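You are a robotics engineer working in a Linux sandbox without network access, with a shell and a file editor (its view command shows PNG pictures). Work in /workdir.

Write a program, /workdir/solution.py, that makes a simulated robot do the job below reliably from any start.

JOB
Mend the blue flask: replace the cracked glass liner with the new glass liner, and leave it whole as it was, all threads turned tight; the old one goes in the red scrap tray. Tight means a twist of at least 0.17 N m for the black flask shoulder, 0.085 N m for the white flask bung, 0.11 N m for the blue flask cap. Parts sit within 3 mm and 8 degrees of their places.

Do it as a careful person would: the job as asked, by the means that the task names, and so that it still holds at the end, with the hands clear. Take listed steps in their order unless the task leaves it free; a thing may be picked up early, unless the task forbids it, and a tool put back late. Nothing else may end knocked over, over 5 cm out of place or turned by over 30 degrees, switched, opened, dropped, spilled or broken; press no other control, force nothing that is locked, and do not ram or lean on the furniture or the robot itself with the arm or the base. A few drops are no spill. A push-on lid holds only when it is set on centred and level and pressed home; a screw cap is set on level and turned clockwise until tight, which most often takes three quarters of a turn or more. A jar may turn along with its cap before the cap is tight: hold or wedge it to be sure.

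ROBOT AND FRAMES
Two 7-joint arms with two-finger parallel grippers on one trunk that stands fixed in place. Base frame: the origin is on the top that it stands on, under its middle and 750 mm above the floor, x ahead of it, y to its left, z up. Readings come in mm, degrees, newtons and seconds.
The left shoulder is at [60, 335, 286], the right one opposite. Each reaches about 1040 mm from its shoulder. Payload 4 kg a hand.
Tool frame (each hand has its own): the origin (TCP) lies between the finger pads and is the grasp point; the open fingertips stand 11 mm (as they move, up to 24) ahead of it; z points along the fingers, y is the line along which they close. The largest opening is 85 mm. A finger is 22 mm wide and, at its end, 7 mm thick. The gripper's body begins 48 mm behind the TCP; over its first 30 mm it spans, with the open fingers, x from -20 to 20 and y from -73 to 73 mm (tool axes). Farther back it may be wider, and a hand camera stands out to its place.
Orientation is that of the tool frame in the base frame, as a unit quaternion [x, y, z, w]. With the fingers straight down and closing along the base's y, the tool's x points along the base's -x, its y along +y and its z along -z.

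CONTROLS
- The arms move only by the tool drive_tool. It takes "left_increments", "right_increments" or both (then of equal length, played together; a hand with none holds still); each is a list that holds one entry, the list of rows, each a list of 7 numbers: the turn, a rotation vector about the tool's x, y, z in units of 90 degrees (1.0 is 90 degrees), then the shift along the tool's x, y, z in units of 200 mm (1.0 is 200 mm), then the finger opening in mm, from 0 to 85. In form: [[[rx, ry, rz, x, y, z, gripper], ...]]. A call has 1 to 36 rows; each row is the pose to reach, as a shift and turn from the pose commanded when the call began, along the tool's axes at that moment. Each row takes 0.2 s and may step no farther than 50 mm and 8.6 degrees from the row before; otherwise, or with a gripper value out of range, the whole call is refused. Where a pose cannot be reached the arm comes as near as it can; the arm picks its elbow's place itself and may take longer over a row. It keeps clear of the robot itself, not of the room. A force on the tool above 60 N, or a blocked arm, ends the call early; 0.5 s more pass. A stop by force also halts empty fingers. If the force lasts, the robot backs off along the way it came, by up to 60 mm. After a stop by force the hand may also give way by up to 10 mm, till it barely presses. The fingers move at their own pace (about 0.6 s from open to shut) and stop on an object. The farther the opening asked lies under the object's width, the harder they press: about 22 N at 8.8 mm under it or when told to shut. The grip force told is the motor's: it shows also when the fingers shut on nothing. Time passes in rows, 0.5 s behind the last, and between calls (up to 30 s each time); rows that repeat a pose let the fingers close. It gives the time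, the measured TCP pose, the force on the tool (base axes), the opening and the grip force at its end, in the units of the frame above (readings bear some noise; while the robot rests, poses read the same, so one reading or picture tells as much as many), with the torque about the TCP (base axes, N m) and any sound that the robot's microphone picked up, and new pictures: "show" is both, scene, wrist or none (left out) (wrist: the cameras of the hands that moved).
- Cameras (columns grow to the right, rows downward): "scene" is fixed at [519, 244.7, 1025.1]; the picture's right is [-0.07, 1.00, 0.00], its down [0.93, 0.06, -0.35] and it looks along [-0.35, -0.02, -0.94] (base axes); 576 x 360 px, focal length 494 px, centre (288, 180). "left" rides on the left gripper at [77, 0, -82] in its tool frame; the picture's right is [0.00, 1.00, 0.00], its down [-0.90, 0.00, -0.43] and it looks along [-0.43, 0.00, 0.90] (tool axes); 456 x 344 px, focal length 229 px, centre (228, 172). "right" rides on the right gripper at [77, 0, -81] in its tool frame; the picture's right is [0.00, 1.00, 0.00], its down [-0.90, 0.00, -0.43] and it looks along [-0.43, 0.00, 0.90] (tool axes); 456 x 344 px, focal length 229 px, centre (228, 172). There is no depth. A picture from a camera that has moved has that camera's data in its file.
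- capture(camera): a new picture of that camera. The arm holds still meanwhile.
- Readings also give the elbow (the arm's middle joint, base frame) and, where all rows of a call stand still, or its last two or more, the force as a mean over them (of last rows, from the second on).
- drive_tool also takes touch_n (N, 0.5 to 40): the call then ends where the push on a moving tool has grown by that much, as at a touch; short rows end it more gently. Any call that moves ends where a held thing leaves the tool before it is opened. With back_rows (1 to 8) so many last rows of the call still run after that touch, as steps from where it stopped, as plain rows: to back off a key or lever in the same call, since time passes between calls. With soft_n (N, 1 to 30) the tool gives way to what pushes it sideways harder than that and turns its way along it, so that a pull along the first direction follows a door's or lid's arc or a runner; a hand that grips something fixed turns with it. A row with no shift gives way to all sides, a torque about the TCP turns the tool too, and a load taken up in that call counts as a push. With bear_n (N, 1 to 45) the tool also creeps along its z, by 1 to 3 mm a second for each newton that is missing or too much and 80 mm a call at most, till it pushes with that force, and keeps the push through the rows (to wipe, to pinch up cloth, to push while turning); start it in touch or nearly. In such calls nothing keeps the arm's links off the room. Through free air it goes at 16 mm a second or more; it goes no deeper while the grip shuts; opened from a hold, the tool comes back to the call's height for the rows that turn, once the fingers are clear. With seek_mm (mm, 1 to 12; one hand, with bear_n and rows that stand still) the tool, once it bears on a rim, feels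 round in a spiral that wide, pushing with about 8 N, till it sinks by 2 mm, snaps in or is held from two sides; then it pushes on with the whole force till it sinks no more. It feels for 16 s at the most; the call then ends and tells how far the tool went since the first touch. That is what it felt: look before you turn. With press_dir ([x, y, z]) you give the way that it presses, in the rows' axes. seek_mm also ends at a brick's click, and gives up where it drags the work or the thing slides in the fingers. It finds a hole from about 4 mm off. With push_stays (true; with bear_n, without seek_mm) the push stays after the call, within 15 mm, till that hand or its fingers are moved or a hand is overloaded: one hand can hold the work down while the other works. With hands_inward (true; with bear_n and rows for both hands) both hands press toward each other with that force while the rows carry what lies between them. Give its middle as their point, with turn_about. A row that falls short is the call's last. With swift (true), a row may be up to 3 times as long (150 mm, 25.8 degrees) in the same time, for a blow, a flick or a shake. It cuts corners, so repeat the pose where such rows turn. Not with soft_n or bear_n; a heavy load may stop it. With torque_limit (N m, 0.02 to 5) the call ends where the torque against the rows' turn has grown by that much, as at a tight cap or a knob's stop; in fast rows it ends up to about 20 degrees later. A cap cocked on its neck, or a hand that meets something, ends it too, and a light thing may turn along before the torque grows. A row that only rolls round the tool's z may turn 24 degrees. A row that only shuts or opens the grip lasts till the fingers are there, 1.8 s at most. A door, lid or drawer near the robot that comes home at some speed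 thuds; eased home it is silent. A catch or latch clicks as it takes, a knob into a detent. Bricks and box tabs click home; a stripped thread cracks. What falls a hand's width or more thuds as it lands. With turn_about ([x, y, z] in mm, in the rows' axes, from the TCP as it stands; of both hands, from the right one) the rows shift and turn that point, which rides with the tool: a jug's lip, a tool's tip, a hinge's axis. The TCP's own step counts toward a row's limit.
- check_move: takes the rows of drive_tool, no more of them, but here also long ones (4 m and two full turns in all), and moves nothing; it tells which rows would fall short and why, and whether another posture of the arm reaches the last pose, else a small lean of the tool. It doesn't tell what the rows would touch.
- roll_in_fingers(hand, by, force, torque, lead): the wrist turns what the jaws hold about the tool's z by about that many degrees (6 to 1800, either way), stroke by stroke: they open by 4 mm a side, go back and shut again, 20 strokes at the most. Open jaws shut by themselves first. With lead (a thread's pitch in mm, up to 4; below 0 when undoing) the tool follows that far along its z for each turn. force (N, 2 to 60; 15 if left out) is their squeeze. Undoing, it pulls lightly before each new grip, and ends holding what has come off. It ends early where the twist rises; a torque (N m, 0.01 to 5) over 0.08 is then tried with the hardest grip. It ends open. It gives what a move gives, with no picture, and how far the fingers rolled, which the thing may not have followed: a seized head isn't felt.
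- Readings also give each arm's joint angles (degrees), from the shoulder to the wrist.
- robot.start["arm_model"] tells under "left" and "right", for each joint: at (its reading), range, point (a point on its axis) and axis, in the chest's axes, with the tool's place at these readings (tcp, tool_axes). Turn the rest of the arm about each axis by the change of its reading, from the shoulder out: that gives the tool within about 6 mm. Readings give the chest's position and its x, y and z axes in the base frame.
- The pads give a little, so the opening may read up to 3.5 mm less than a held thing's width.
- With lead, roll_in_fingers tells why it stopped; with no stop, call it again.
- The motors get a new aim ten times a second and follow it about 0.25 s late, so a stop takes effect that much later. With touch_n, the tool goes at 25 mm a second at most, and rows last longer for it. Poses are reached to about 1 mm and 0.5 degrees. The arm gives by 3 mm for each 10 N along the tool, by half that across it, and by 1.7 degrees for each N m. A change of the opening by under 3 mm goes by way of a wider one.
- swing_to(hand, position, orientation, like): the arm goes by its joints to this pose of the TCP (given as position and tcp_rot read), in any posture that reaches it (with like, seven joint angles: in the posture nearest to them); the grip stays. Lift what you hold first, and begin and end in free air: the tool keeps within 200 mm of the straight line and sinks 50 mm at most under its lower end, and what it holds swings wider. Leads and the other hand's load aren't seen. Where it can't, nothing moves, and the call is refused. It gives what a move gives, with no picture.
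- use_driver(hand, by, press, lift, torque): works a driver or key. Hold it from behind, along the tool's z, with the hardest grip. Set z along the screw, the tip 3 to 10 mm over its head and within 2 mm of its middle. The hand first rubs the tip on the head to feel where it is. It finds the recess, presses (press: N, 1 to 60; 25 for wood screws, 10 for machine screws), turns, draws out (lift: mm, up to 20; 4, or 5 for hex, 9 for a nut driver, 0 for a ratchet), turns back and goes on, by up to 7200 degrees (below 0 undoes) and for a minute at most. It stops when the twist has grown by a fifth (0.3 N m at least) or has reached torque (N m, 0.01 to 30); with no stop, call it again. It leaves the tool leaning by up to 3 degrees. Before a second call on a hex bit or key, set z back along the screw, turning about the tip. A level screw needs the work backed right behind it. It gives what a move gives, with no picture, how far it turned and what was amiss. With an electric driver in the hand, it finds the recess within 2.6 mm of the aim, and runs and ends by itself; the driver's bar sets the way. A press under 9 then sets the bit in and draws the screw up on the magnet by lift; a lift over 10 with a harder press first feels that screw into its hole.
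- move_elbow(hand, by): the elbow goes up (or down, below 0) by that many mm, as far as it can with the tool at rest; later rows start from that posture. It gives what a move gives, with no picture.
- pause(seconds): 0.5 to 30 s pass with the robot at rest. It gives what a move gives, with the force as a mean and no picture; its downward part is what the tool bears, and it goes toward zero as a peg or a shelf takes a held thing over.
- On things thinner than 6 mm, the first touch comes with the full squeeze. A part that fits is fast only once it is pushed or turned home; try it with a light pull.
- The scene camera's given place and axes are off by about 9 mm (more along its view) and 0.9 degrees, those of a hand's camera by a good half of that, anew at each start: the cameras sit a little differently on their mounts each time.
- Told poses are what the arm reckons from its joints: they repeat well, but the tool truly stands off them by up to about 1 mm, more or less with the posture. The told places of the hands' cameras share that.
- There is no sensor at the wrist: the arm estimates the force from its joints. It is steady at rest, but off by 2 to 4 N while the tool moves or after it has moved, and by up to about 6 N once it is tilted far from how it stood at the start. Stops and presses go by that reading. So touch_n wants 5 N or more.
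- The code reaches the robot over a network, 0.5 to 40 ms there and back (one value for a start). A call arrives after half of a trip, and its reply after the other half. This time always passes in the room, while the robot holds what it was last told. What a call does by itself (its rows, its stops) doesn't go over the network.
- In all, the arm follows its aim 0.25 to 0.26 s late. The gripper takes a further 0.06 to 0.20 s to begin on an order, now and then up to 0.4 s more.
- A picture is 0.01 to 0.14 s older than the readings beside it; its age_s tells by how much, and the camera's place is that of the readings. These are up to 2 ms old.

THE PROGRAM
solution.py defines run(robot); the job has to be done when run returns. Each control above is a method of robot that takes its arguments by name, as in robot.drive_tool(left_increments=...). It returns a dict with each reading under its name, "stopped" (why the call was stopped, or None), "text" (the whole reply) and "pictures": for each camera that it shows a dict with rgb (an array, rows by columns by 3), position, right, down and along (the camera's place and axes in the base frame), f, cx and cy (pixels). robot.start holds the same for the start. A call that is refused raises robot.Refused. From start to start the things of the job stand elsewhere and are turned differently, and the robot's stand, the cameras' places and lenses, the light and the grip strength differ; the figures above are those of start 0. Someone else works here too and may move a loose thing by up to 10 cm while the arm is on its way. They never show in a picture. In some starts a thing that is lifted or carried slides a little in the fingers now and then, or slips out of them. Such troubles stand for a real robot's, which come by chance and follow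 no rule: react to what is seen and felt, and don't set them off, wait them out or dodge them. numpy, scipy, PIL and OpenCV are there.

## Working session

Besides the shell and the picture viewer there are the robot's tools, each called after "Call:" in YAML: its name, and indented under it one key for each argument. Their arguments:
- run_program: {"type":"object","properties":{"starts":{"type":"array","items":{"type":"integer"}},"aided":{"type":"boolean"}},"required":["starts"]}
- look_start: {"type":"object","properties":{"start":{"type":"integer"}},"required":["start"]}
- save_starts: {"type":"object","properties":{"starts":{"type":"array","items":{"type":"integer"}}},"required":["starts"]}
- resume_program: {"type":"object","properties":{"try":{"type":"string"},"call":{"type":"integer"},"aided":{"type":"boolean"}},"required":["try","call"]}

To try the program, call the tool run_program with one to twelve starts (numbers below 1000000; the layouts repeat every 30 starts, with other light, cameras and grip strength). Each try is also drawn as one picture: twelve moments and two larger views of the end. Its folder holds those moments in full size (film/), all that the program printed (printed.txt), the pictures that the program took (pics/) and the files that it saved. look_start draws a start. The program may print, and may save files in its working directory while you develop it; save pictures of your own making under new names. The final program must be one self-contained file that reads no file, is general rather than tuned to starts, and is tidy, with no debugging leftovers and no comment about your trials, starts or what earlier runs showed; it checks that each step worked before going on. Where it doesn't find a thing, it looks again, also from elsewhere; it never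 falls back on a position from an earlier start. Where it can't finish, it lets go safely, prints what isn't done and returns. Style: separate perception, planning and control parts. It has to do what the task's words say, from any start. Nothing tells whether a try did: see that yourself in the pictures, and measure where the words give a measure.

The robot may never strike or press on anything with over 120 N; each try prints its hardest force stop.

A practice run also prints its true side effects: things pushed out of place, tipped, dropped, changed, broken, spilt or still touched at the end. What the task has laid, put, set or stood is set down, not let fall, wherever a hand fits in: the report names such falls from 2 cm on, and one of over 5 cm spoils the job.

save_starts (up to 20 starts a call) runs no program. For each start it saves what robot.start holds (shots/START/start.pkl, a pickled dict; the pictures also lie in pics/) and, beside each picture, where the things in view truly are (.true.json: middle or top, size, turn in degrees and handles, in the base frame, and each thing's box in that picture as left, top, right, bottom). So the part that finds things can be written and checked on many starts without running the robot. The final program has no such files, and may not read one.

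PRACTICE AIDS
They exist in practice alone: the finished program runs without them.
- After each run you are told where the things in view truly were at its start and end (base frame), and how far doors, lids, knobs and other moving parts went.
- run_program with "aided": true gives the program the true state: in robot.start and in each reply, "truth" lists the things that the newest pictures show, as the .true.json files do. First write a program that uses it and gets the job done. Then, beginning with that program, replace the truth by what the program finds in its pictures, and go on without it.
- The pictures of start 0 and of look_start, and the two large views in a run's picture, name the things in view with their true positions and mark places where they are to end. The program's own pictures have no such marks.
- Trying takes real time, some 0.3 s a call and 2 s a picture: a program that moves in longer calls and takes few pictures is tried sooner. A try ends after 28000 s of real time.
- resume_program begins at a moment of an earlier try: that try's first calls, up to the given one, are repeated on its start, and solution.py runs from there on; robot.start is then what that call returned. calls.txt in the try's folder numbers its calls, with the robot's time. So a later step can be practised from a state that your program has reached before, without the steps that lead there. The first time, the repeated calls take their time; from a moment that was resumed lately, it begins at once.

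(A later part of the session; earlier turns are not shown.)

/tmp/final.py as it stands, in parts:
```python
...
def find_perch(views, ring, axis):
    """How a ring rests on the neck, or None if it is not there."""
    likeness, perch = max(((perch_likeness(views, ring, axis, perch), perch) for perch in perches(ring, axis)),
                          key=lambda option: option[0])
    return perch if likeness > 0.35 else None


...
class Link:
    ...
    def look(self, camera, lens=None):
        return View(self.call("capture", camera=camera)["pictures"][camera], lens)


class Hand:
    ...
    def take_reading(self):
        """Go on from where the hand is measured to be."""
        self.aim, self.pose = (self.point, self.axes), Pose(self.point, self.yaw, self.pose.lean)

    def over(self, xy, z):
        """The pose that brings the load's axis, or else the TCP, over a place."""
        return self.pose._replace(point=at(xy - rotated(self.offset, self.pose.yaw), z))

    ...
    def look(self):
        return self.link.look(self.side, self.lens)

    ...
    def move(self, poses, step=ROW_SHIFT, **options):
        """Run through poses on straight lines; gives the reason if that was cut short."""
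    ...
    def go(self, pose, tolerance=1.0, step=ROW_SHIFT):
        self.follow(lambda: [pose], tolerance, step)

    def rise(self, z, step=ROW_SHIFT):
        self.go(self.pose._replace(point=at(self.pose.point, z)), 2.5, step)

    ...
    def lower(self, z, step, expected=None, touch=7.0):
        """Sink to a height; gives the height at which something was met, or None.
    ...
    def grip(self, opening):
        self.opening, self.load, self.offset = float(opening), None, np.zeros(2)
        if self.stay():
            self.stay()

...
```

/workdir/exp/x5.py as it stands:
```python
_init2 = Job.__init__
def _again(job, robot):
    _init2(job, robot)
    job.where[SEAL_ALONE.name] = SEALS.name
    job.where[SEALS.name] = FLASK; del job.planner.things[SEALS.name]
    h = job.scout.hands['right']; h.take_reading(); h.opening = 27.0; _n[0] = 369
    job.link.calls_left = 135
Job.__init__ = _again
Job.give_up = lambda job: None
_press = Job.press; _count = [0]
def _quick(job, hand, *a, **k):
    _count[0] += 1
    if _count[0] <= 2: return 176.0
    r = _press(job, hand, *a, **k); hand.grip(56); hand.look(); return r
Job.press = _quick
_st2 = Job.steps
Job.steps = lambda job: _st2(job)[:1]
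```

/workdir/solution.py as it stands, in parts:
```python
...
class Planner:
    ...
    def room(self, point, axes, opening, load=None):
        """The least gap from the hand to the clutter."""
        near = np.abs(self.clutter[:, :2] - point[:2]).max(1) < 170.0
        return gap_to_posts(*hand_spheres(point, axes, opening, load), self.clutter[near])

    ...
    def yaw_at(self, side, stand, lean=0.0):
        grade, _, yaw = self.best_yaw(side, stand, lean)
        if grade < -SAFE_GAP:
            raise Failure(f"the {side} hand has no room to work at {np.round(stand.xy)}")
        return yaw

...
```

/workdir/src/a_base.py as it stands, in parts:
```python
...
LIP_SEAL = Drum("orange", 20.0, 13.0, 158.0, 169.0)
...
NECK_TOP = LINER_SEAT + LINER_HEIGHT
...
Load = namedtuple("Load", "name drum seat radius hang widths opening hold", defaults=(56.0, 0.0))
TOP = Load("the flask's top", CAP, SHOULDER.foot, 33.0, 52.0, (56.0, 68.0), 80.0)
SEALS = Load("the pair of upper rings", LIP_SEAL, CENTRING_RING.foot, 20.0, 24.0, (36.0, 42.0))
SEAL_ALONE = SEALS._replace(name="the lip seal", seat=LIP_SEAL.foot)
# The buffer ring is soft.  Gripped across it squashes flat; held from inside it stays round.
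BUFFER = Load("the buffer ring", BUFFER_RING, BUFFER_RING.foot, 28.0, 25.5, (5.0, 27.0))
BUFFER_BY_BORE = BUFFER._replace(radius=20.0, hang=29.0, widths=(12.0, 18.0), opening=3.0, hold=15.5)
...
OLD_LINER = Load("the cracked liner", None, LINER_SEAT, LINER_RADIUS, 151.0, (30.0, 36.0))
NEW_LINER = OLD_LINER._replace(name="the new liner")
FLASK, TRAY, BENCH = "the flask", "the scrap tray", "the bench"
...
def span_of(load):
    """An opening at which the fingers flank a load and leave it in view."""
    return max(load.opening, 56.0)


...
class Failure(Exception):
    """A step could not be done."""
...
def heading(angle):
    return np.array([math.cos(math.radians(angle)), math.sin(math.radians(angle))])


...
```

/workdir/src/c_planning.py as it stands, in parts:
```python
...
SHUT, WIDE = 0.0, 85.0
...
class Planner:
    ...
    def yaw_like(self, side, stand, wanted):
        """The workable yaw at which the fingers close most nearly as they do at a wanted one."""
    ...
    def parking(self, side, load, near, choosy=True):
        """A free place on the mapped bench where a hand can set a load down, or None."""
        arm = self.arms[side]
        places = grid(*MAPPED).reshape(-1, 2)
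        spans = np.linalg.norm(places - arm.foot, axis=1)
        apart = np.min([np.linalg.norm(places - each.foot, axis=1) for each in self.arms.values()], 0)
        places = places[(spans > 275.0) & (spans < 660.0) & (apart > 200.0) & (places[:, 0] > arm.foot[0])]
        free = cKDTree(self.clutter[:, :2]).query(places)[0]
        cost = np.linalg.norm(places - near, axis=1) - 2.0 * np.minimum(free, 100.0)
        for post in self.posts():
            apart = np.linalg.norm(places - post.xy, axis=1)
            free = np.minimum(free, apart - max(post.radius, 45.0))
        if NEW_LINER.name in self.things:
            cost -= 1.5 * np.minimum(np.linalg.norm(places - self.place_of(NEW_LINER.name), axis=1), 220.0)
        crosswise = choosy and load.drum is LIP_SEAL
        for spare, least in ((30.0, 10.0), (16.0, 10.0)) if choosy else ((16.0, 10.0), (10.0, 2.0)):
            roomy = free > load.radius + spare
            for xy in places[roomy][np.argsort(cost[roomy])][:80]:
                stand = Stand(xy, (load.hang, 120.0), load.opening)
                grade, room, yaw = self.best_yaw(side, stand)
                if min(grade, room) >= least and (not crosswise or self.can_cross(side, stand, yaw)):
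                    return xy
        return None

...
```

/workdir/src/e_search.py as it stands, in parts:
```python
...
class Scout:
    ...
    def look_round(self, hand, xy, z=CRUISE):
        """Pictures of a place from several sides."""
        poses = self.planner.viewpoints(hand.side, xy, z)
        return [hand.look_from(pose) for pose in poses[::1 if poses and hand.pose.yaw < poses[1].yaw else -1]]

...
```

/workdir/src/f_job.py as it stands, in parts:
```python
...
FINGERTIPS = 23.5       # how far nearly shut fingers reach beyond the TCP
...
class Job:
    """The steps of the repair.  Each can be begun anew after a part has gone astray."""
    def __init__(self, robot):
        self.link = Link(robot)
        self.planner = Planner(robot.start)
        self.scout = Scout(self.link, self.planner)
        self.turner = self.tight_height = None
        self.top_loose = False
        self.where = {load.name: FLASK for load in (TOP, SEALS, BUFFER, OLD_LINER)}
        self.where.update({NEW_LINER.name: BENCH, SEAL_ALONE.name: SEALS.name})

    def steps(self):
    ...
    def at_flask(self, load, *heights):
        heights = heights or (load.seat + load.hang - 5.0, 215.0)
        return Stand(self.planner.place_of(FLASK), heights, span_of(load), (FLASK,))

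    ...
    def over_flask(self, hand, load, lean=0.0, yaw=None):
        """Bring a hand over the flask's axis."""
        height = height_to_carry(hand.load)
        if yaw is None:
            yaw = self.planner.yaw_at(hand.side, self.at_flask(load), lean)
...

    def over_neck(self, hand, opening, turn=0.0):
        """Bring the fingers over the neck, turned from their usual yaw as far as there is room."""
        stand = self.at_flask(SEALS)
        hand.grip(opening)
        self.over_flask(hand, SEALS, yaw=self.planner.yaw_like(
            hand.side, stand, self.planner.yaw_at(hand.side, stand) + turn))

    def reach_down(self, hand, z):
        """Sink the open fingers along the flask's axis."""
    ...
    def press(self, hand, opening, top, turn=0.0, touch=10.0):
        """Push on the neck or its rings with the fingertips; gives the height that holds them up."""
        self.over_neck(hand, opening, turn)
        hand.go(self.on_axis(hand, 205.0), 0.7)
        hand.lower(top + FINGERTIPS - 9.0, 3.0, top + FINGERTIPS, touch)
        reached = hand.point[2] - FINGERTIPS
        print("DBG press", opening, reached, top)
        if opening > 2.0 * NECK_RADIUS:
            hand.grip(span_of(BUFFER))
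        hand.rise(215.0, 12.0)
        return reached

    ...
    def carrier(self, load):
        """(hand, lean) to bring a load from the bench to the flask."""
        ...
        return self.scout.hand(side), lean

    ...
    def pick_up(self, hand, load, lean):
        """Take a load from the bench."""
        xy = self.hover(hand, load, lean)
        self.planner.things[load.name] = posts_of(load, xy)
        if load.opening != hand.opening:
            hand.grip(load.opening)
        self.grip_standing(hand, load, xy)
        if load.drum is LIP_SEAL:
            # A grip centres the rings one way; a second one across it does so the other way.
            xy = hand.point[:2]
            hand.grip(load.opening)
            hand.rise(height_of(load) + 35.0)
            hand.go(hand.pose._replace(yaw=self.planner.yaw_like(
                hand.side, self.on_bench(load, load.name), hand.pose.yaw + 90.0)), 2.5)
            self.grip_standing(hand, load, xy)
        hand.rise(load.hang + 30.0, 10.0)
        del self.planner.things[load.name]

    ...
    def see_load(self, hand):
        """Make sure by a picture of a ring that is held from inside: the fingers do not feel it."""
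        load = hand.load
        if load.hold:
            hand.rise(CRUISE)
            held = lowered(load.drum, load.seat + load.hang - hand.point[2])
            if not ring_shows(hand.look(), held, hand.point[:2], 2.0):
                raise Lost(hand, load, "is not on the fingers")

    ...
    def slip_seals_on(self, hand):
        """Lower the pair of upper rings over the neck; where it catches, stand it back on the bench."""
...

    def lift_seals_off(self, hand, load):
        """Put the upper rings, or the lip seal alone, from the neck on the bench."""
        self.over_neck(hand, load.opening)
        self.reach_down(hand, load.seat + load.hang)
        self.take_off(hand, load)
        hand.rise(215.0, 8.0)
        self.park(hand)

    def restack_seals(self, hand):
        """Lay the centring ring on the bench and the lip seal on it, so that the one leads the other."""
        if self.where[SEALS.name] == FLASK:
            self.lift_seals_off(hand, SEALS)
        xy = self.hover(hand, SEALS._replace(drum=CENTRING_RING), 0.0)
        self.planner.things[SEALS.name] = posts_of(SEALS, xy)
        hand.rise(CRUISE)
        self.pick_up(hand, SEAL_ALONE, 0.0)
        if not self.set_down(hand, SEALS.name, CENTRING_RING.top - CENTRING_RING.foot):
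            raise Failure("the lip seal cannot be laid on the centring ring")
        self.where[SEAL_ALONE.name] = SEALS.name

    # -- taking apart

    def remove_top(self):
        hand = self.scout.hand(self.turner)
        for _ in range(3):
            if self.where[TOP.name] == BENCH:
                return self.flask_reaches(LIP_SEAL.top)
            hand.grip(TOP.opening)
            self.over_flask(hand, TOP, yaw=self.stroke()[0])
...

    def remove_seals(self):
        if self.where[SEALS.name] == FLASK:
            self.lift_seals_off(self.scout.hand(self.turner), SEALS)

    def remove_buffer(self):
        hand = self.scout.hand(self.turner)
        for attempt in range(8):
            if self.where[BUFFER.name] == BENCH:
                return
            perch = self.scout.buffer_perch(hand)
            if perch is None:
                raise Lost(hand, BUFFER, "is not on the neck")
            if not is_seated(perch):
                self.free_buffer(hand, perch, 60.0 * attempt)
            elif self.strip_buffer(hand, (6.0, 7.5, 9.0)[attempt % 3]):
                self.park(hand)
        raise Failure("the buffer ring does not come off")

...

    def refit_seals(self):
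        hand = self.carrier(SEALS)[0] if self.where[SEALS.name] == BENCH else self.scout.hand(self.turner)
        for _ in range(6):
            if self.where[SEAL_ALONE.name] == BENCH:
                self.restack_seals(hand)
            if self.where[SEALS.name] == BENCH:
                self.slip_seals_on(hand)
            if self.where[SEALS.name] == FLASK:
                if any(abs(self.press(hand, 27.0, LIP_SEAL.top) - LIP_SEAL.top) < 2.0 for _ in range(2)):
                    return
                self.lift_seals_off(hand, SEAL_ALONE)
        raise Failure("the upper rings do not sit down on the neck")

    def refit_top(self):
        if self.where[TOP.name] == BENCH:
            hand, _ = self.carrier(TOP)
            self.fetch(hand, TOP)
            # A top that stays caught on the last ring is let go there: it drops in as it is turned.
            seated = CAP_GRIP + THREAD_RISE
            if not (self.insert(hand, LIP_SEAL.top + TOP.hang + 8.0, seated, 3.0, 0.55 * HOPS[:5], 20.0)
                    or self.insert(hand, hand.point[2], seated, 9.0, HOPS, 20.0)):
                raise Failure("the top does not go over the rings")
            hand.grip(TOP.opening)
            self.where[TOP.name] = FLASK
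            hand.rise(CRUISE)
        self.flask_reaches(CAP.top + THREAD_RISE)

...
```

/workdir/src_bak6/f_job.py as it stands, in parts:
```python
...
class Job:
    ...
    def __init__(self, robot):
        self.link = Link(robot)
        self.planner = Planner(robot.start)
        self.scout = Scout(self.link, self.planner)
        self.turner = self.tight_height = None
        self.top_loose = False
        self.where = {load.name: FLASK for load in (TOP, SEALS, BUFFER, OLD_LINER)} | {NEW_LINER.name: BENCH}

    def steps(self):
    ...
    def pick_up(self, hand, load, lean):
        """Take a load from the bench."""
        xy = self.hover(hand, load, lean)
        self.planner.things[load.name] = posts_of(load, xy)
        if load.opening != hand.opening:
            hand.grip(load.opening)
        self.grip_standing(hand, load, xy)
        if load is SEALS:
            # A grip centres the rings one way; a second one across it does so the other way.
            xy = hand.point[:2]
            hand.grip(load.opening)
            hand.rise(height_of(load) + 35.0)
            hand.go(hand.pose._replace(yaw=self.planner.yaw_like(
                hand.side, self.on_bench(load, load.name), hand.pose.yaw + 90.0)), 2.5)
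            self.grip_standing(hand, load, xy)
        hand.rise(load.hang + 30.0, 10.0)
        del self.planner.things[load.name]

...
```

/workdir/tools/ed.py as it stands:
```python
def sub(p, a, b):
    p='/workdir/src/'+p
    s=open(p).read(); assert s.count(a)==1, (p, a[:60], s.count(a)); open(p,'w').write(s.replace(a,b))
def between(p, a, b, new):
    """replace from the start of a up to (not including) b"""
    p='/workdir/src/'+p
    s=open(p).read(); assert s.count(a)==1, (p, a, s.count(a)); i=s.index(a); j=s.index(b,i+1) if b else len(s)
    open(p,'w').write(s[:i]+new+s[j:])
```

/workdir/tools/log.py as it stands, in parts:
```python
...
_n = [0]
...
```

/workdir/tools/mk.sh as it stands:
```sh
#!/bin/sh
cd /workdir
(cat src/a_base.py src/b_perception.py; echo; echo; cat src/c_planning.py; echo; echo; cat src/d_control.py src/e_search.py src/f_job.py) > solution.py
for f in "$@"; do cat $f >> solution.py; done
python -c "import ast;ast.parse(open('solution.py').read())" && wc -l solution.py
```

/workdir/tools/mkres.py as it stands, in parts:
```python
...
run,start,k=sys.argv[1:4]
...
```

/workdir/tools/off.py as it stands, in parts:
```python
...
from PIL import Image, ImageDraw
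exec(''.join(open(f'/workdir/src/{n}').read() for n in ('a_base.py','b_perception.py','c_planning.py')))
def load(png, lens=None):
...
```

Call:
resume_program:
  try: "067_start107"
  call: 369
  aided: true

```text
start 107: the program ran to its end; ended at 871 s after 39 calls; force stops 0; side effects: none; picture: runs/070_start107/film.png
truly, at the start (base frame, mm): new glass liner middle [308.0, 428.0, 75.0], turned -46.0 degrees; black flask shoulder middle [175.0, 350.0, 146.0], turned 90.0 degrees; blue flask cap middle [175.0, 350.0, 171.0], turned 90.0 degrees; scrap tray top [228.0, 129.0, 4.0], turned 59.0 degrees; red scrap tray middle [228.0, 129.0, 18.0], turned 59.0 degrees; address label middle [144.0, -180.0, 75.0], turned 90.0 degrees; blue flask case middle [175.0, 350.0, 69.0], turned 90.0 degrees
truly, at the end (base frame, mm): new glass liner middle [174.0, 350.0, 91.0], turned -169.0 degrees; green buffer ring middle [175.0, 351.0, 143.0], turned 100.0 degrees; yellow centring ring middle [280.0, -82.0, 5.0], turned 63.0 degrees; orange lip seal middle [260.0, 415.0, 6.0], turned 128.0 degrees; black flask shoulder middle [313.0, 275.0, 26.0], turned -84.0 degrees; blue flask cap middle [313.0, 275.0, 51.0], turned -84.0 degrees; cracked glass liner middle [227.0, 131.0, 79.0], turned 43.0 degrees; scrap tray top [228.0, 129.0, 4.0], turned 59.0 degrees; address label middle [144.0, -180.0, 75.0], turned 90.0 degrees; label feeder middle [104.0, -180.0, 38.0], turned 90.0 degrees; red scrap tray middle [228.0, 129.0, 18.0], turned 59.0 degrees; brown mailer right inner wall middle [233.0, -319.0, 2.0], turned to 0.0 degrees (shut 90.0, open 0.0); brown mailer right wall top middle [233.0, -357.0, 2.0], turned to 0.0 degrees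 (shut 90.0, open 0.0); brown mailer right outer wall middle [233.0, -396.0, 2.0], turned to 0.0 degrees (shut 90.0, open 0.0); brown mailer right front ear middle [329.0, -407.0, 2.0], turned to -0.0 degrees (shut 90.0, open 0.0); brown mailer right back ear middle [137.0, -407.0, 2.0], turned to 0.0 degrees (shut 90.0, open 0.0)
truly, parts that move: brown mailer right inner wall turns from 90 (shut) to 0 (open) degrees: 0 at the start, 0 to 0 on the way, 0 at the end; brown mailer right wall top turns from 90 (shut) to 0 (open) degrees: 0 at the start, 0 to 0 on the way, 0 at the end; brown mailer right outer wall turns from 90 (shut) to 0 (open) degrees: 0 at the start, 0 to 0 on the way, 0 at the end; brown mailer right front ear turns from 90 (shut) to 0 (open) degrees: -0 at the start, -0 to -0 on the way, -0 at the end; brown mailer right back ear turns from 90 (shut) to 0 (open) degrees: 0 at the start, 0 to 0 on the way, 0 at the end
Looking again: the lip seal slipped out of the fingers.
Stopped: the right hand has no room to work at [261. 417.]. Not done: put the upper rings back.
```

```bash
cd /workdir; K='orange|yellow' W=150 tools/q.sh 070 107 369 600 | grep "look\|DBG\|TOUCH\|Look\|n=1 \|Stop" | cut -c1-140 | head -120
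```

```text
#370 [790.9] r n=1 p=[173.9,348.1,214.5] yaw=-120 F=[-1.3,-1.2,-1.2] w=56.1 e=[145,38,472]
#375 [800.8] r n=1 p=[173.9,348.6,181.9] yaw=-119 F=[-0.1,0.1,-0.2] w=39.7 e=[151,35,473]
Looking again: the lip seal slipped out of the fingers.
#377 [803.6] r n=1 p=[174.0,348.2,214.4] yaw=-119 F=[-0.6,0.6,-0.4] w=56.4 e=[145,37,473] heard: thud
#379 [805.3] r n=1 p=[174.1,348.0,235.0] yaw=-120 tilt=1.4 F=[-0.5,-0.5,0.4] w=56.4 e=[142,34,480]
#381 look right yellow:[175,350,153]y75t0 orange:[260,415,6]y128t0
#383 look right yellow:[175,350,153]y75t0 orange:[260,415,6]y128t0
#385 look right yellow:[175,350,153]y75t0 orange:[260,415,6]y128t0
#387 look right yellow:[175,350,153]y75t0 orange:[260,415,6]y128t0
#389 look right yellow:[175,350,153]y75t0 orange:[260,415,6]y128t0
#391 look right yellow:[175,350,153]y75t0 orange:[260,415,6]y128t0
#392 [835.8] r n=1 p=[174.4,348.2,330.1] yaw=-119 tilt=9.5 F=[-2.2,-0.2,-0.3] w=56.4 e=[139,3,530]
#396 [845.3] r n=1 p=[174.0,348.4,171.8] yaw=-119 F=[-0.7,0.5,-0.1] w=38.8 e=[152,34,473]
#399 [858.6] r n=15 t7 p=[278.7,-83.4,24.4] yaw=-131 F=[-1.1,0.0,2.0] w=38.8 e=[242,-177,631] TOUCH
DBG set down the pair of upper rings 24.4 24.0
#400 [859.6] r n=1 p=[278.7,-83.5,24.3] yaw=-131 F=[-0.9,-0.1,1.7] w=56.4 e=[242,-177,631]
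#402 [862.3] r n=1 p=[277.2,-83.4,235.3] yaw=-131 F=[-0.6,1.0,0.4] w=56.4 e=[116,-301,702]
#405 look right yellow:[280,-82,5]y63t0 orange:[260,415,6]y128t0
#407 look right yellow:[280,-82,5]y63t0 orange:[260,415,6]y128t0
DBG hover the pair of upper rings [279.1 -82.8] None
Stopped: the right hand has no room to work at [261. 417.]. Not done: put the upper rings back.
```

```bash
cd /workdir; K='orange|yellow' W=200 tools/q.sh 070 107 369 379; K='orange|yellow' W=200 tools/q.sh 068 107 446 453; K='orange|yellow' W=200 tools/q.sh 070 107 392 399
```

```text
#370 [790.9] r n=1 p=[173.9,348.1,214.5] yaw=-120 F=[-1.3,-1.2,-1.2] w=56.1 e=[145,38,472]
#371 [795.6] r n=19 p=[174.6,348.6,234.6] yaw=-119 tilt=1.4 F=[-0.9,-0.5,-0.1] w=56.1 e=[142,36,477]
#372 [796.5] r n=2 p=[175.3,348.4,214.5] yaw=-119 F=[-1.0,-0.5,1.3] w=56.1 e=[146,38,470]
#373 [797.4] r n=2 p=[174.3,348.4,215.1] yaw=-119 F=[-1.1,-0.1,1.3] w=56.1 e=[145,38,471]
#374 [799.4] r n=7 t7 p=[174.7,348.1,182.3] yaw=-119 F=[-0.1,0.4,0.4] w=56.1 e=[151,32,477]
#375 [800.8] r n=1 p=[173.9,348.6,181.9] yaw=-119 F=[-0.1,0.1,-0.2] w=39.7 e=[151,35,473]
#376 [802.5] r n=6 p=[173.9,348.2,214.4] yaw=-119 F=[-1.0,0.6,-0.7] w=18.3 e=[144,36,473]
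Looking again: the lip seal slipped out of the fingers.
#377 [803.6] r n=1 p=[174.0,348.2,214.4] yaw=-119 F=[-0.6,0.6,-0.4] w=56.4 e=[145,37,473] heard: thud
#378 [804.6] r n=2 p=[174.2,348.0,235.0] yaw=-120 tilt=1.4 F=[-0.8,-0.3,0.6] w=56.4 e=[142,34,480]
#379 [805.3] r n=1 p=[174.1,348.0,235.0] yaw=-120 tilt=1.4 F=[-0.5,-0.5,0.4] w=56.4 e=[142,34,480]
#446 [929.2] r n=1 p=[174.3,348.2,215.1] yaw=-225 F=[-0.5,1.9,-0.5] w=56.1 e=[131,41,471]
#447 [935.5] r n=27 p=[174.2,348.5,235.5] yaw=-119 tilt=1.5 F=[-1.0,0.0,-0.7] w=56.1 e=[135,34,480]
#448 [936.5] r n=2 p=[174.3,348.2,214.9] yaw=-120 F=[-1.6,-2.2,0.1] w=56.1 e=[137,38,475]
#449 [938.8] r n=9 t7 p=[174.5,348.2,172.4] yaw=-120 F=[-1.2,0.5,-0.4] w=56.1 e=[146,36,474]
#450 [940.2] r n=1 p=[174.3,348.3,173.6] yaw=-120 F=[-0.9,-0.7,1.9] w=39.1 e=[146,36,474]
#451 [942.3] r n=7 p=[174.2,348.7,215.1] yaw=-120 F=[-1.4,0.4,0.2] w=39.1 e=[140,40,469]
#452 [950.4] r n=31 p=[276.7,-84.9,75.7] yaw=-132 F=[-1.0,0.1,0.2] w=39.1 e=[201,-209,663]
#453 [953.6] r n=15 t7 p=[277.6,-84.6,30.1] yaw=-132 F=[-0.7,0.6,0.2] w=39.1 e=[230,-171,637] TOUCH
#392 [835.8] r n=1 p=[174.4,348.2,330.1] yaw=-119 tilt=9.5 F=[-2.2,-0.2,-0.3] w=56.4 e=[139,3,530]
#393 [840.6] r n=19 p=[174.4,348.1,235.0] yaw=-119 tilt=1.7 F=[-0.8,-0.8,-0.5] w=56.4 e=[144,32,483]
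#394 [841.5] r n=2 p=[173.7,348.2,215.2] yaw=-119 F=[-1.2,0.3,-0.9] w=56.4 e=[145,37,474]
#395 [843.9] r n=9 t7 p=[173.9,348.4,171.5] yaw=-119 F=[-0.8,0.5,0.0] w=56.4 e=[152,34,473]
#396 [845.3] r n=1 p=[174.0,348.4,171.8] yaw=-119 F=[-0.7,0.5,-0.1] w=38.8 e=[152,34,473]
#397 [847.2] r n=7 p=[173.9,348.5,215.0] yaw=-119 F=[-1.8,0.5,-0.6] w=38.8 e=[144,37,472]
#398 [855.2] r n=31 p=[277.7,-84.1,73.2] yaw=-131 F=[-0.3,0.5,-0.5] w=38.8 e=[214,-215,660]
#399 [858.6] r n=15 t7 p=[278.7,-83.4,24.4] yaw=-131 F=[-1.1,0.0,2.0] w=38.8 e=[242,-177,631] TOUCH
DBG set down the pair of upper rings 24.4 24.0
```

```bash
cd /workdir; PYTHONPATH=tools python - <<'EOF'
from ed import *
A,J='a_base.py','f_job.py'
sub(A,'''SEAL_ALONE = SEALS._replace(name="the lip seal", seat=LIP_SEAL.foot)
# The buffer ring is soft.  Gripped across it squashes flat; held from inside it stays round.
''','''# The lip seal is soft.  Without the centring ring it squashes flat, unless it is held lightly.
SEAL = Load("the lip seal", LIP_SEAL, LIP_SEAL.foot, 28.0, 24.0, (5.0, 42.0))
SEAL_LIGHTLY = SEAL._replace(radius=22.0, widths=(31.0, 42.0), hold=35.0)
# So is the buffer ring.  Gripped across it squashes flat; held from inside it stays round.
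''')
sub(J,"        if load.drum is LIP_SEAL:\n","        if load is SEALS:\n")
sub('c_planning.py',"choosy and load.drum is LIP_SEAL","choosy and load is SEALS")
sub(J,'''        self.pick_up(hand, SEAL_ALONE, 0.0)
''','''        self.pick_up(hand, SEAL_LIGHTLY, 0.0)
        self.see_load(hand)
''')
sub(J,"of a ring that is held from inside: the fingers do not feel it.","of a ring that is held lightly: the fingers do not feel it.")
s=open('src/'+J).read().replace('SEAL_ALONE','SEAL'); open('src/'+J,'w').write(s)
EOF
sed -i 's/SEAL_ALONE/SEAL/' exp/x5.py; python tools/mkres.py 067 107 7 exp/x5.py
```

```text
1911 solution.py
resume at call 326
```

Call:
resume_program:
  try: "067_start107"
  call: 369
  aided: true

```text
start 107: the program ran to its end; ended at 1016 s after 135 calls; force stops 0; side effects: none; picture: runs/071_start107/film.png
truly, at the start (base frame, mm): new glass liner middle [308.0, 428.0, 75.0], turned -46.0 degrees; black flask shoulder middle [175.0, 350.0, 146.0], turned 90.0 degrees; blue flask cap middle [175.0, 350.0, 171.0], turned 90.0 degrees; scrap tray top [228.0, 129.0, 4.0], turned 59.0 degrees; red scrap tray middle [228.0, 129.0, 18.0], turned 59.0 degrees; address label middle [144.0, -180.0, 75.0], turned 90.0 degrees; blue flask case middle [175.0, 350.0, 69.0], turned 90.0 degrees
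truly, at the end (base frame, mm): new glass liner middle [174.0, 350.0, 91.0], turned -164.0 degrees; green buffer ring middle [175.0, 350.0, 143.0], turned 105.0 degrees; yellow centring ring middle [279.0, -83.0, 5.0], turned 69.0 degrees; orange lip seal middle [161.0, 230.0, 6.0], turned 15.0 degrees; black flask shoulder middle [313.0, 275.0, 26.0], turned -84.0 degrees; blue flask cap middle [313.0, 275.0, 51.0], turned -84.0 degrees; cracked glass liner middle [227.0, 131.0, 79.0], turned 43.0 degrees; scrap tray top [228.0, 129.0, 4.0], turned 59.0 degrees; blue flask case middle [174.0, 350.0, 69.0], turned 100.0 degrees; red scrap tray middle [228.0, 129.0, 18.0], turned 59.0 degrees; flask leaflet middle [-131.0, 444.0, 133.0], turned 91.0 degrees; address label middle [144.0, -180.0, 75.0], turned 90.0 degrees
truly, parts that move: brown mailer right inner wall turns from 90 (shut) to 0 (open) degrees: 0 at the start, 0 to 0 on the way, 0 at the end; brown mailer right wall top turns from 90 (shut) to 0 (open) degrees: 0 at the start, 0 to 0 on the way, 0 at the end; brown mailer right outer wall turns from 90 (shut) to 0 (open) degrees: 0 at the start, 0 to 0 on the way, 0 at the end; brown mailer right front ear turns from 90 (shut) to 0 (open) degrees: -0 at the start, -0 to -0 on the way, -0 at the end; brown mailer right back ear turns from 90 (shut) to 0 (open) degrees: 0 at the start, 0 to 0 on the way, 0 at the end
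Looking again: the lip seal slipped out of the fingers.
Looking again: the lip seal is not on the fingers.
Looking again: the lip seal is not on the fingers.
Looking again: the lip seal is not on the fingers.
Stopped: the job takes far too long. Not done: put the upper rings back.
```

```bash
cd /workdir; K='orange|yellow' W=150 tools/q.sh 071 107 369 600 | grep "look\|DBG\|TOUCH\|Look\|n=1 \|Stop" | cut -c1-140 | head -120
```

```text
#370 [790.9] r n=1 p=[173.9,348.1,214.5] yaw=-120 F=[-1.3,-1.2,-1.2] w=56.1 e=[145,38,472]
#374 [800.1] r n=1 p=[174.7,348.1,181.5] yaw=-119 F=[-1.0,0.7,0.9] w=39.7 e=[152,36,472]
Looking again: the lip seal slipped out of the fingers.
#376 [802.7] r n=1 p=[175.2,348.9,201.7] yaw=-119 F=[-0.2,1.4,0.3] w=55.5 e=[147,36,473]
#378 [804.5] r n=1 p=[175.1,348.5,235.8] yaw=-119 tilt=1.9 F=[0.6,1.5,0.1] w=55.5 e=[143,32,483]
#380 look right yellow:[174,350,153]y81t0 orange:[162,239,6]y11t180
#382 look right yellow:[174,350,153]y81t0 orange:[162,239,6]y11t180
#384 look right yellow:[174,350,153]y81t0 orange:[162,239,6]y11t180
#386 look right yellow:[174,350,153]y81t0 orange:[162,239,6]y11t180
#388 look right yellow:[174,350,153]y81t0 orange:[162,239,6]y11t180
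#390 look right yellow:[174,350,153]y81t0 orange:[162,239,6]y11t180
#391 [836.1] r n=1 p=[175.0,348.2,331.1] yaw=-119 tilt=9.5 F=[-1.2,-0.8,-1.2] w=55.5 e=[138,2,530]
#396 [846.2] r n=1 p=[174.1,348.8,172.2] yaw=-120 F=[-1.7,0.6,0.0] w=40.0 e=[149,35,472]
#399 [859.5] r n=15 t7 p=[278.2,-84.0,24.4] yaw=-131 F=[-0.4,-0.2,1.2] w=40.0 e=[240,-174,633] TOUCH
DBG set down the pair of upper rings 24.4 24.0
#400 [860.5] r n=1 p=[278.2,-84.0,24.4] yaw=-131 F=[-0.7,-0.3,1.0] w=55.5 e=[240,-174,633]
#402 [863.1] r n=1 p=[278.3,-83.9,235.0] yaw=-131 F=[-1.5,-0.1,-0.6] w=55.5 e=[115,-301,702]
#405 look right yellow:[279,-83,5]y69t0 orange:[162,239,6]y11t180
#407 look right yellow:[279,-83,5]y69t0 orange:[162,239,6]y11t180
DBG hover the pair of upper rings [278.1 -83.6] None
#409 [872.8] r n=1 p=[278.0,-84.3,235.4] yaw=-131 F=[-1.0,-0.3,0.6] w=55.5 e=[115,-302,702]
#412 look right yellow:[279,-83,5]y69t0 orange:[162,239,6]y11t180
#414 look right yellow:[279,-83,5]y69t0 orange:[162,239,6]y11t180
DBG hover the lip seal [161.3 237.9] None
#418 [884.5] r n=1 p=[161.0,238.5,24.3] yaw=-150 F=[-0.7,0.5,1.0] w=35.3 e=[165,-5,530]
#421 look right yellow:[279,-83,5]y69t0 orange:[164,235,6]y13t180
Looking again: the lip seal is not on the fingers.
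#422 [888.7] r n=1 p=[160.1,238.2,234.7] yaw=-150 F=[-1.8,0.5,-0.1] w=55.5 e=[145,-69,603]
#424 [890.4] r n=1 p=[160.1,238.2,234.7] yaw=-150 F=[-1.5,0.4,-0.1] w=55.5 e=[145,-69,603]
#426 look right yellow:[279,-83,5]y69t0 orange:[164,235,6]y13t180
#428 look right yellow:[279,-83,5]y69t0 orange:[164,235,6]y13t180
#430 look right yellow:[279,-83,5]y69t0 orange:[164,235,6]y13t180
#431 [905.4] r n=1 p=[158.9,239.5,329.1] yaw=-230 F=[-0.7,-0.2,0.4] w=55.5 e=[111,-69,613]
#434 look right yellow:[279,-83,5]y69t0 orange:[164,235,6]y13t180
#436 look right yellow:[279,-83,5]y69t0 orange:[164,235,6]y13t180
DBG hover the pair of upper rings [278.2 -83.5] None
#438 [916.0] r n=1 p=[275.9,-84.3,236.2] yaw=-132 F=[-0.5,0.9,0.4] w=55.5 e=[111,-299,702]
#441 look right yellow:[279,-83,5]y69t0 orange:[164,235,6]y13t180
#443 look right yellow:[279,-83,5]y69t0 orange:[164,235,6]y13t180
DBG hover the lip seal [163. 234.] None
#446 [927.7] r n=1 p=[163.1,234.1,23.9] yaw=-150 F=[-0.6,1.7,2.4] w=34.7 e=[167,-7,534]
#449 look right yellow:[279,-83,5]y69t0 orange:[164,236,6]y20t180
Looking again: the lip seal is not on the fingers.
#450 [931.8] r n=1 p=[162.0,234.2,234.7] yaw=-150 F=[-0.6,0.5,-0.4] w=56.7 e=[148,-73,608]
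#452 [933.4] r n=1 p=[162.0,234.2,234.7] yaw=-150 F=[-0.7,0.3,-0.1] w=56.7 e=[148,-73,608]
#454 look right yellow:[279,-83,5]y69t0 orange:[164,236,6]y20t180
#456 look right yellow:[279,-83,5]y69t0 orange:[164,236,6]y20t180
#458 look right yellow:[279,-83,5]y69t0 orange:[164,236,6]y20t180
#459 [948.8] r n=1 p=[161.0,235.3,329.4] yaw=-230 F=[-1.0,0.8,0.1] w=56.7 e=[111,-73,616]
#462 look right yellow:[279,-83,5]y69t0 orange:[164,236,6]y20t180
#464 look right yellow:[279,-83,5]y69t0 orange:[164,236,6]y20t180
DBG hover the pair of upper rings [278. -83.8] None
#466 [959.4] r n=1 p=[276.6,-83.8,235.8] yaw=-131 F=[-0.3,0.8,1.1] w=56.7 e=[110,-299,702]
#469 look right yellow:[279,-83,5]y69t0 orange:[164,236,6]y20t180
#471 look right yellow:[279,-83,5]y69t0 orange:[164,236,6]y20t180
DBG hover the lip seal [162.8 235.4] None
#474 [970.4] r n=1 p=[163.2,235.8,23.9] yaw=-210 F=[-1.4,2.2,2.3] w=34.7 e=[122,0,538]
#477 look right yellow:[279,-83,5]y69t0 orange:[161,231,6]y19t180
Looking again: the lip seal is not on the fingers.
#478 [974.7] r n=1 p=[161.8,235.8,234.3] yaw=-210 F=[-0.8,1.3,0.3] w=56.7 e=[108,-66,610]
#480 [976.3] r n=1 p=[161.8,235.8,234.4] yaw=-210 F=[-0.6,1.4,-0.1] w=56.7 e=[108,-66,610]
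#482 look right yellow:[279,-83,5]y69t0 orange:[161,231,6]y19t180
#484 look right yellow:[279,-83,5]y69t0 orange:[161,231,6]y19t180
#486 look right yellow:[279,-83,5]y69t0 orange:[161,231,6]y19t180
#487 [991.4] r n=1 p=[160.4,236.3,330.1] yaw=-80 F=[-1.2,-0.5,0.3] w=56.7 e=[151,-75,608]
#490 look right yellow:[279,-83,5]y69t0 orange:[161,231,6]y19t180
#492 look right yellow:[279,-83,5]y69t0 orange:[161,231,6]y19t180
DBG hover the pair of upper rings [277.9 -83.7] None
#494 [1001.2] r n=1 p=[275.8,-84.3,235.7] yaw=-132 F=[-0.3,-0.4,0.2] w=56.7 e=[109,-300,702]
#497 look right yellow:[279,-83,5]y69t0 orange:[161,231,6]y19t180
#499 look right yellow:[279,-83,5]y69t0 orange:[161,231,6]y19t180
DBG hover the lip seal [160.1 230.5] None
#502 [1012.9] r n=1 p=[160.4,230.4,23.9] yaw=-150 F=[-1.4,0.6,1.0] w=34.7 e=[163,-7,536]
Stopped: the job takes far too long. Not done: put the upper rings back.
```

```bash
cd /workdir; grep -E "^#37[4-7]|^#41[6-9]|^#420" runs/071_start107/log.txt | cut -c1-330; grep -n "strip\|stripped" -B6 runs/067_start106/log.txt | cut -c1-220 | head -30
```

```text
#374 [800.1] r n=1  p=[174.7, 348.1, 181.5] yaw=-119 tilt=0.3 F=[-1.0, 0.7, 0.9] w=39.7 e=[152, 36, 472]   
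#375 [801.4] r n=6  p=[174.8, 348.8, 200.7] yaw=-119 tilt=0.4 F=[0.0, 0.8, 0.7] w=0.0 e=[147, 36, 473]  STOP the held thing left the tool; the comman heard: thud
#376 [802.7] r n=1  p=[175.2, 348.9, 201.7] yaw=-119 tilt=0.5 F=[-0.2, 1.4, 0.3] w=55.5 e=[147, 36, 473]   
#377 [803.8] r n=2  p=[175.4, 348.3, 236.3] yaw=-119 tilt=1.9 F=[0.7, 1.9, -0.1] w=55.5 e=[143, 31, 484]   
#416 [882.6] r n=5 {'touch_n': 7.0} p=[161.7, 238.2, 25.7] yaw=-150 tilt=0.4 F=[-1.0, 0.5, 0.0] w=55.5 e=[168, -7, 533]   
#417 [883.5] r n=2  p=[161.3, 238.4, 24.0] yaw=-150 tilt=0.3 F=[0.1, 0.3, -0.1] w=55.5 e=[166, -5, 531]   
#418 [884.5] r n=1  p=[161.0, 238.5, 24.3] yaw=-150 tilt=0.2 F=[-0.7, 0.5, 1.0] w=35.3 e=[165, -5, 530]   
#419 [885.8] r n=4  p=[160.5, 237.5, 53.0] yaw=-150 tilt=0.3 F=[0.0, 0.8, -0.1] w=35.3 e=[163, -15, 545]   
#420 [887.5] r n=6  p=[160.1, 238.2, 235.0] yaw=-150 tilt=0.2 F=[-1.7, 0.4, 0.1] w=34.7 e=[145, -69, 603]   
124-#114 [266.8] l n=2  p=[175.6, -200.4, 215.8] yaw=-258 tilt=0.5 F=[1.3, 0.0, 1.2] w=46.1 e=[130, 94, 627]   
125-#115 [269.7] l n=12 {'touch_n': 7.0} p=[175.8, -200.3, 159.8] yaw=-258 tilt=0.5 F=[0.7, 0.1, -0.9] w=46.1 e=[130, 76, 613]   
126-#116 [271.2] l n=1  p=[175.7, -200.4, 160.2] yaw=-258 tilt=0.6 F=[0.2, -0.1, -0.7] w=40.0 e=[130, 77, 614]   
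127-#117 [272.3] l n=3  p=[175.8, -198.7, 176.1] yaw=-258 tilt=6.2 F=[0.3, 0.1, -1.6] w=40.0 e=[125, 106, 636]   
128-#118 [273.2] l n=2  p=[175.3, -198.5, 190.9] yaw=-258 tilt=6.2 F=[0.0, -1.3, -4.0] w=36.8 e=[124, 111, 640]   
129-#119 [274.1] l n=2  p=[175.8, -199.7, 190.3] yaw=-258 tilt=0.3 F=[-0.1, -1.7, -1.6] w=36.8 e=[129, 85, 622]   
130:DBG strip -6.0 190.3 36.8
131-#120 [275.6] l n=1  p=[175.8, -200.2, 191.4] yaw=-258 tilt=0.4 F=[1.3, -1.7, 0.5] w=18.3 e=[129, 87, 621]   
132:DBG stripped 191.4 18.3
```

```bash
cd /workdir; PYTHONPATH=tools python - <<'EOF'
from ed import *
A,J='a_base.py','f_job.py'
sub(A,'''# The lip seal is soft.  Without the centring ring it squashes flat, unless it is held lightly.
SEAL = Load("the lip seal", LIP_SEAL, LIP_SEAL.foot, 28.0, 24.0, (5.0, 42.0))
SEAL_LIGHTLY = SEAL._replace(radius=22.0, widths=(31.0, 42.0), hold=35.0)
# So is the buffer ring.  Gripped''','''# The buffer ring is soft.  Gripped''')
sub(J,"of a ring that is held lightly: the fingers do not feel it.","of a ring that is held from inside: the fingers do not feel it.")
sub(J,'''        self.where = {load.name: FLASK for load in (TOP, SEALS, BUFFER, OLD_LINER)}
        self.where.update({NEW_LINER.name: BENCH, SEAL.name: SEALS.name})
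''','''        self.where = {load.name: FLASK for load in (TOP, SEALS, BUFFER, OLD_LINER)} | {NEW_LINER.name: BENCH}
''')
s=open('src/'+J).read()
old=open('src_bak6/f_job.py').read()
a=s.index("    def lift_seals_off(self, hand, load):"); b=s.index("    # -- taking apart")
s=s[:a]+'''    def level_lip_seal(self, hand):
        """Stroke a cocked lip seal toward its high side, so that it tips level and drops over the rim."""
        hand.grip(span_of(SEALS))
        axis = self.axis(hand)
        perch = find_perch(self.scout.look_round(hand, axis), LIP_SEAL, axis)
        if perch is None:
            raise Failure("the lip seal is not on the neck")
        low_side, z = heading(perch.toward), NECK_TOP + 9.5 + FINGERTIPS
        hand.grip(SHUT)
        self.over_flask(hand, SEALS, yaw=self.planner.yaw_like(hand.side, self.at_flask(SEALS), perch.toward))
        if perch.tilt:
            hand.go(hand.over(axis + 15.0 * low_side, z + 12.0))
            hand.lower(z, 3.0)
            hand.move([hand.over(axis - low_side, z)] * 2, 1.5)
            hand.rise(215.0, 5.0)

'''+s[b:]
a=s.index("    def remove_seals(self):"); b=s.index("    def remove_buffer(self):")
s=s[:a]+old[old.index("    def remove_seals(self):"):old.index("    def remove_buffer(self):")]+s[b:]
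a=s.index("    def refit_seals(self):"); b=s.index("    def refit_top(self):")
s=s[:a]+'''    def refit_seals(self):
        hand = self.carrier(SEALS)[0] if self.where[SEALS.name] == BENCH else self.scout.hand(self.turner)
        for _ in range(8):
            if self.where[SEALS.name] == BENCH:
                self.slip_seals_on(hand)
            if self.where[SEALS.name] == FLASK:
                if abs(self.press(hand, 27.0, LIP_SEAL.top) - LIP_SEAL.top) < 2.0:
                    return
                self.level_lip_seal(hand)
        raise Failure("the upper rings do not sit down on the neck")

'''+s[b:]
open('src/'+J,'w').write(s)
EOF
cat > exp/x5.py <<'EOF'
_init2 = Job.__init__
def _again(job, robot):
    _init2(job, robot)
    job.where[SEALS.name] = FLASK; del job.planner.things[SEALS.name]
    h = job.scout.hands['right']; h.take_reading(); h.opening = 27.0; _n[0] = 369
    job.link.calls_left = 48
Job.__init__ = _again
Job.give_up = lambda job: None
_press = Job.press; _count = [0]
def _quick(job, hand, *a, **k):
    _count[0] += 1
    if _count[0] <= 1: return 176.0
    hand.grip(56); hand.look(); r = _press(job, hand, *a, **k); return r
Job.press = _quick
_st2 = Job.steps
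Job.steps = lambda job: _st2(job)[:1]
EOF
python tools/mkres.py 067 107 7 exp/x5.py
```

```text
1906 solution.py
resume at call 326
```

Call:
resume_program:
  try: "067_start107"
  call: 369
  aided: true

```text
start 107: the program ran to its end; ended at 832 s after 21 calls; force stops 0; side effects: none; picture: runs/072_start107/film.png
truly, at the start (base frame, mm): new glass liner middle [308.0, 428.0, 75.0], turned -46.0 degrees; black flask shoulder middle [175.0, 350.0, 146.0], turned 90.0 degrees; blue flask cap middle [175.0, 350.0, 171.0], turned 90.0 degrees; scrap tray top [228.0, 129.0, 4.0], turned 59.0 degrees; red scrap tray middle [228.0, 129.0, 18.0], turned 59.0 degrees; address label middle [144.0, -180.0, 75.0], turned 90.0 degrees; blue flask case middle [175.0, 350.0, 69.0], turned 90.0 degrees
truly, at the end (base frame, mm): new glass liner middle [175.0, 349.0, 91.0], turned -165.0 degrees; green buffer ring middle [175.0, 350.0, 143.0], turned 104.0 degrees; yellow centring ring middle [175.0, 349.0, 153.0], turned 81.0 degrees; orange lip seal middle [175.0, 349.0, 164.0], turned 80.0 degrees; black flask shoulder middle [313.0, 275.0, 26.0], turned -84.0 degrees; blue flask cap middle [313.0, 275.0, 51.0], turned -84.0 degrees; cracked glass liner middle [227.0, 131.0, 79.0], turned 43.0 degrees; scrap tray top [228.0, 129.0, 4.0], turned 59.0 degrees; blue flask case middle [175.0, 349.0, 69.0], turned 100.0 degrees; red scrap tray middle [228.0, 129.0, 18.0], turned 59.0 degrees; flask leaflet middle [-131.0, 444.0, 133.0], turned 91.0 degrees
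The flask is mended.
```

```bash
cd /workdir; K='orange|yellow' W=150 tools/q.sh 072 107 369 600 | cut -c1-140 | head -70
```

```text
#370 [790.9] r n=1 p=[173.9,348.1,214.5] yaw=-120 F=[-1.3,-1.2,-1.2] w=56.1 e=[145,38,472]
#371 [795.5] r n=19 p=[174.8,348.6,234.1] yaw=-129 tilt=1.5 F=[-0.8,-0.5,0.1] w=56.1 e=[142,34,480]
#372 look right yellow:[175,350,153]y82t0 orange:[171,344,166]y83t30
#373 [800.2] r n=19 p=[175.0,348.3,234.7] yaw=-174 tilt=1.2 F=[-0.1,1.0,-0.3] w=56.1 e=[139,37,474]
#374 look right yellow:[175,350,153]y82t0 orange:[171,344,166]y83t30
#375 [804.9] r n=19 p=[175.3,347.8,234.4] yaw=-219 tilt=1.6 F=[0.1,-1.3,0.5] w=56.1 e=[137,33,484]
#376 look right yellow:[175,350,153]y82t0 orange:[171,344,166]y83t30
DBG perch 1.0 Perch(middle=array([170.93675313,342.47977943,163.5 ]),tilt=np.float64(25.0),toward=np.float64(240.0))
#377 [806.4] r n=1 p=[175.4,347.8,234.0] yaw=-219 tilt=1.6 F=[0.4,-1.3,0.3] w=0.0 e=[137,33,484]
#378 [812.1] r n=24 p=[175.3,348.5,234.3] yaw=-119 tilt=1.4 F=[-0.2,-0.1,-0.3] w=0.0 e=[142,34,479]
#379 [813.0] r n=2 p=[167.5,335.4,210.6] yaw=-119 F=[0.0,0.3,0.7] w=0.0 e=[149,23,496]
#380 [814.4] r n=4 t7 p=[167.2,335.5,198.5] yaw=-119 F=[-1.1,-0.2,0.3] w=0.0 e=[152,22,496]
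#381 [817.3] r n=12 p=[174.9,349.6,198.7] yaw=-119 F=[-0.5,-0.7,1.9] w=0.0 e=[148,39,467]
#382 [818.8] r n=5 p=[175.4,349.3,214.2] yaw=-119 F=[-0.7,-0.6,0.2] w=0.0 e=[146,39,469]
#383 [820.0] r n=1 p=[175.4,349.3,214.1] yaw=-119 F=[-0.7,-0.6,0.0] w=55.5 e=[146,39,469]
#384 look right yellow:[175,350,153]y81t0 orange:[174,347,167]y82t13
#385 [821.1] r n=1 p=[175.4,349.3,214.1] yaw=-119 F=[-0.8,-0.7,-0.2] w=27.6 e=[146,39,469]
#386 [826.6] r n=23 p=[174.4,348.5,234.7] yaw=-119 tilt=1.3 F=[0.2,-0.1,0.5] w=27.6 e=[143,35,476]
#387 [827.6] r n=2 p=[174.9,348.4,204.1] yaw=-119 F=[-0.9,0.3,-0.4] w=27.6 e=[146,40,467]
#388 [828.5] r n=2 p=[174.6,348.4,204.8] yaw=-119 F=[-1.0,0.1,-0.5] w=27.6 e=[146,38,468]
#389 [830.6] r n=8 t10 p=[175.0,348.5,192.4] yaw=-119 F=[-0.8,-0.2,1.1] w=27.6 e=[148,36,471] TOUCH
DBG press 27.0 168.9 169.0
#390 [831.8] r n=3 p=[173.7,348.5,214.0] yaw=-120 F=[-0.3,1.0,0.0] w=27.6 e=[144,36,475]
The flask is mended.
```

```bash
cd /workdir; PYTHONPATH=tools python - <<'EOF'
from ed import *
J='f_job.py'
sub(J,'''        low_side, z = heading(perch.toward), NECK_TOP + 9.5 + FINGERTIPS
        hand.grip(SHUT)
        self.over_flask(hand, SEALS, yaw=self.planner.yaw_like(hand.side, self.at_flask(SEALS), perch.toward))
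        if perch.tilt:
''','''        if perch.tilt:
            low_side, z = heading(perch.toward), NECK_TOP + 9.5 + FINGERTIPS
            hand.grip(SHUT)
            self.over_flask(hand, SEALS, yaw=self.planner.yaw_like(hand.side, self.at_flask(SEALS), perch.toward))
''')
sub(J,'''    def over_neck(self, hand, opening, turn=0.0):
        """Bring the fingers over the neck, turned from their usual yaw as far as there is room."""
        stand = self.at_flask(SEALS)
        hand.grip(opening)
        self.over_flask(hand, SEALS, yaw=self.planner.yaw_like(
            hand.side, stand, self.planner.yaw_at(hand.side, stand) + turn))

''','')
sub(J,'''        self.over_neck(hand, opening, turn)
''','''        stand = self.at_flask(SEALS)
        hand.grip(opening)
        self.over_flask(hand, SEALS, yaw=self.planner.yaw_like(
            hand.side, stand, self.planner.yaw_at(hand.side, stand) + turn))
''')
EOF
diff -r src_bak6 src | grep -c '^[<>]'; grep -n "over_neck\|SEAL\b" src/*.py | grep -v LIP_SEAL; cp -r src src_bak7; tools/mk.sh tools/log.py; python -c "
import solution" ; rm -f log.txt
```

```text
90
1902 solution.py
```

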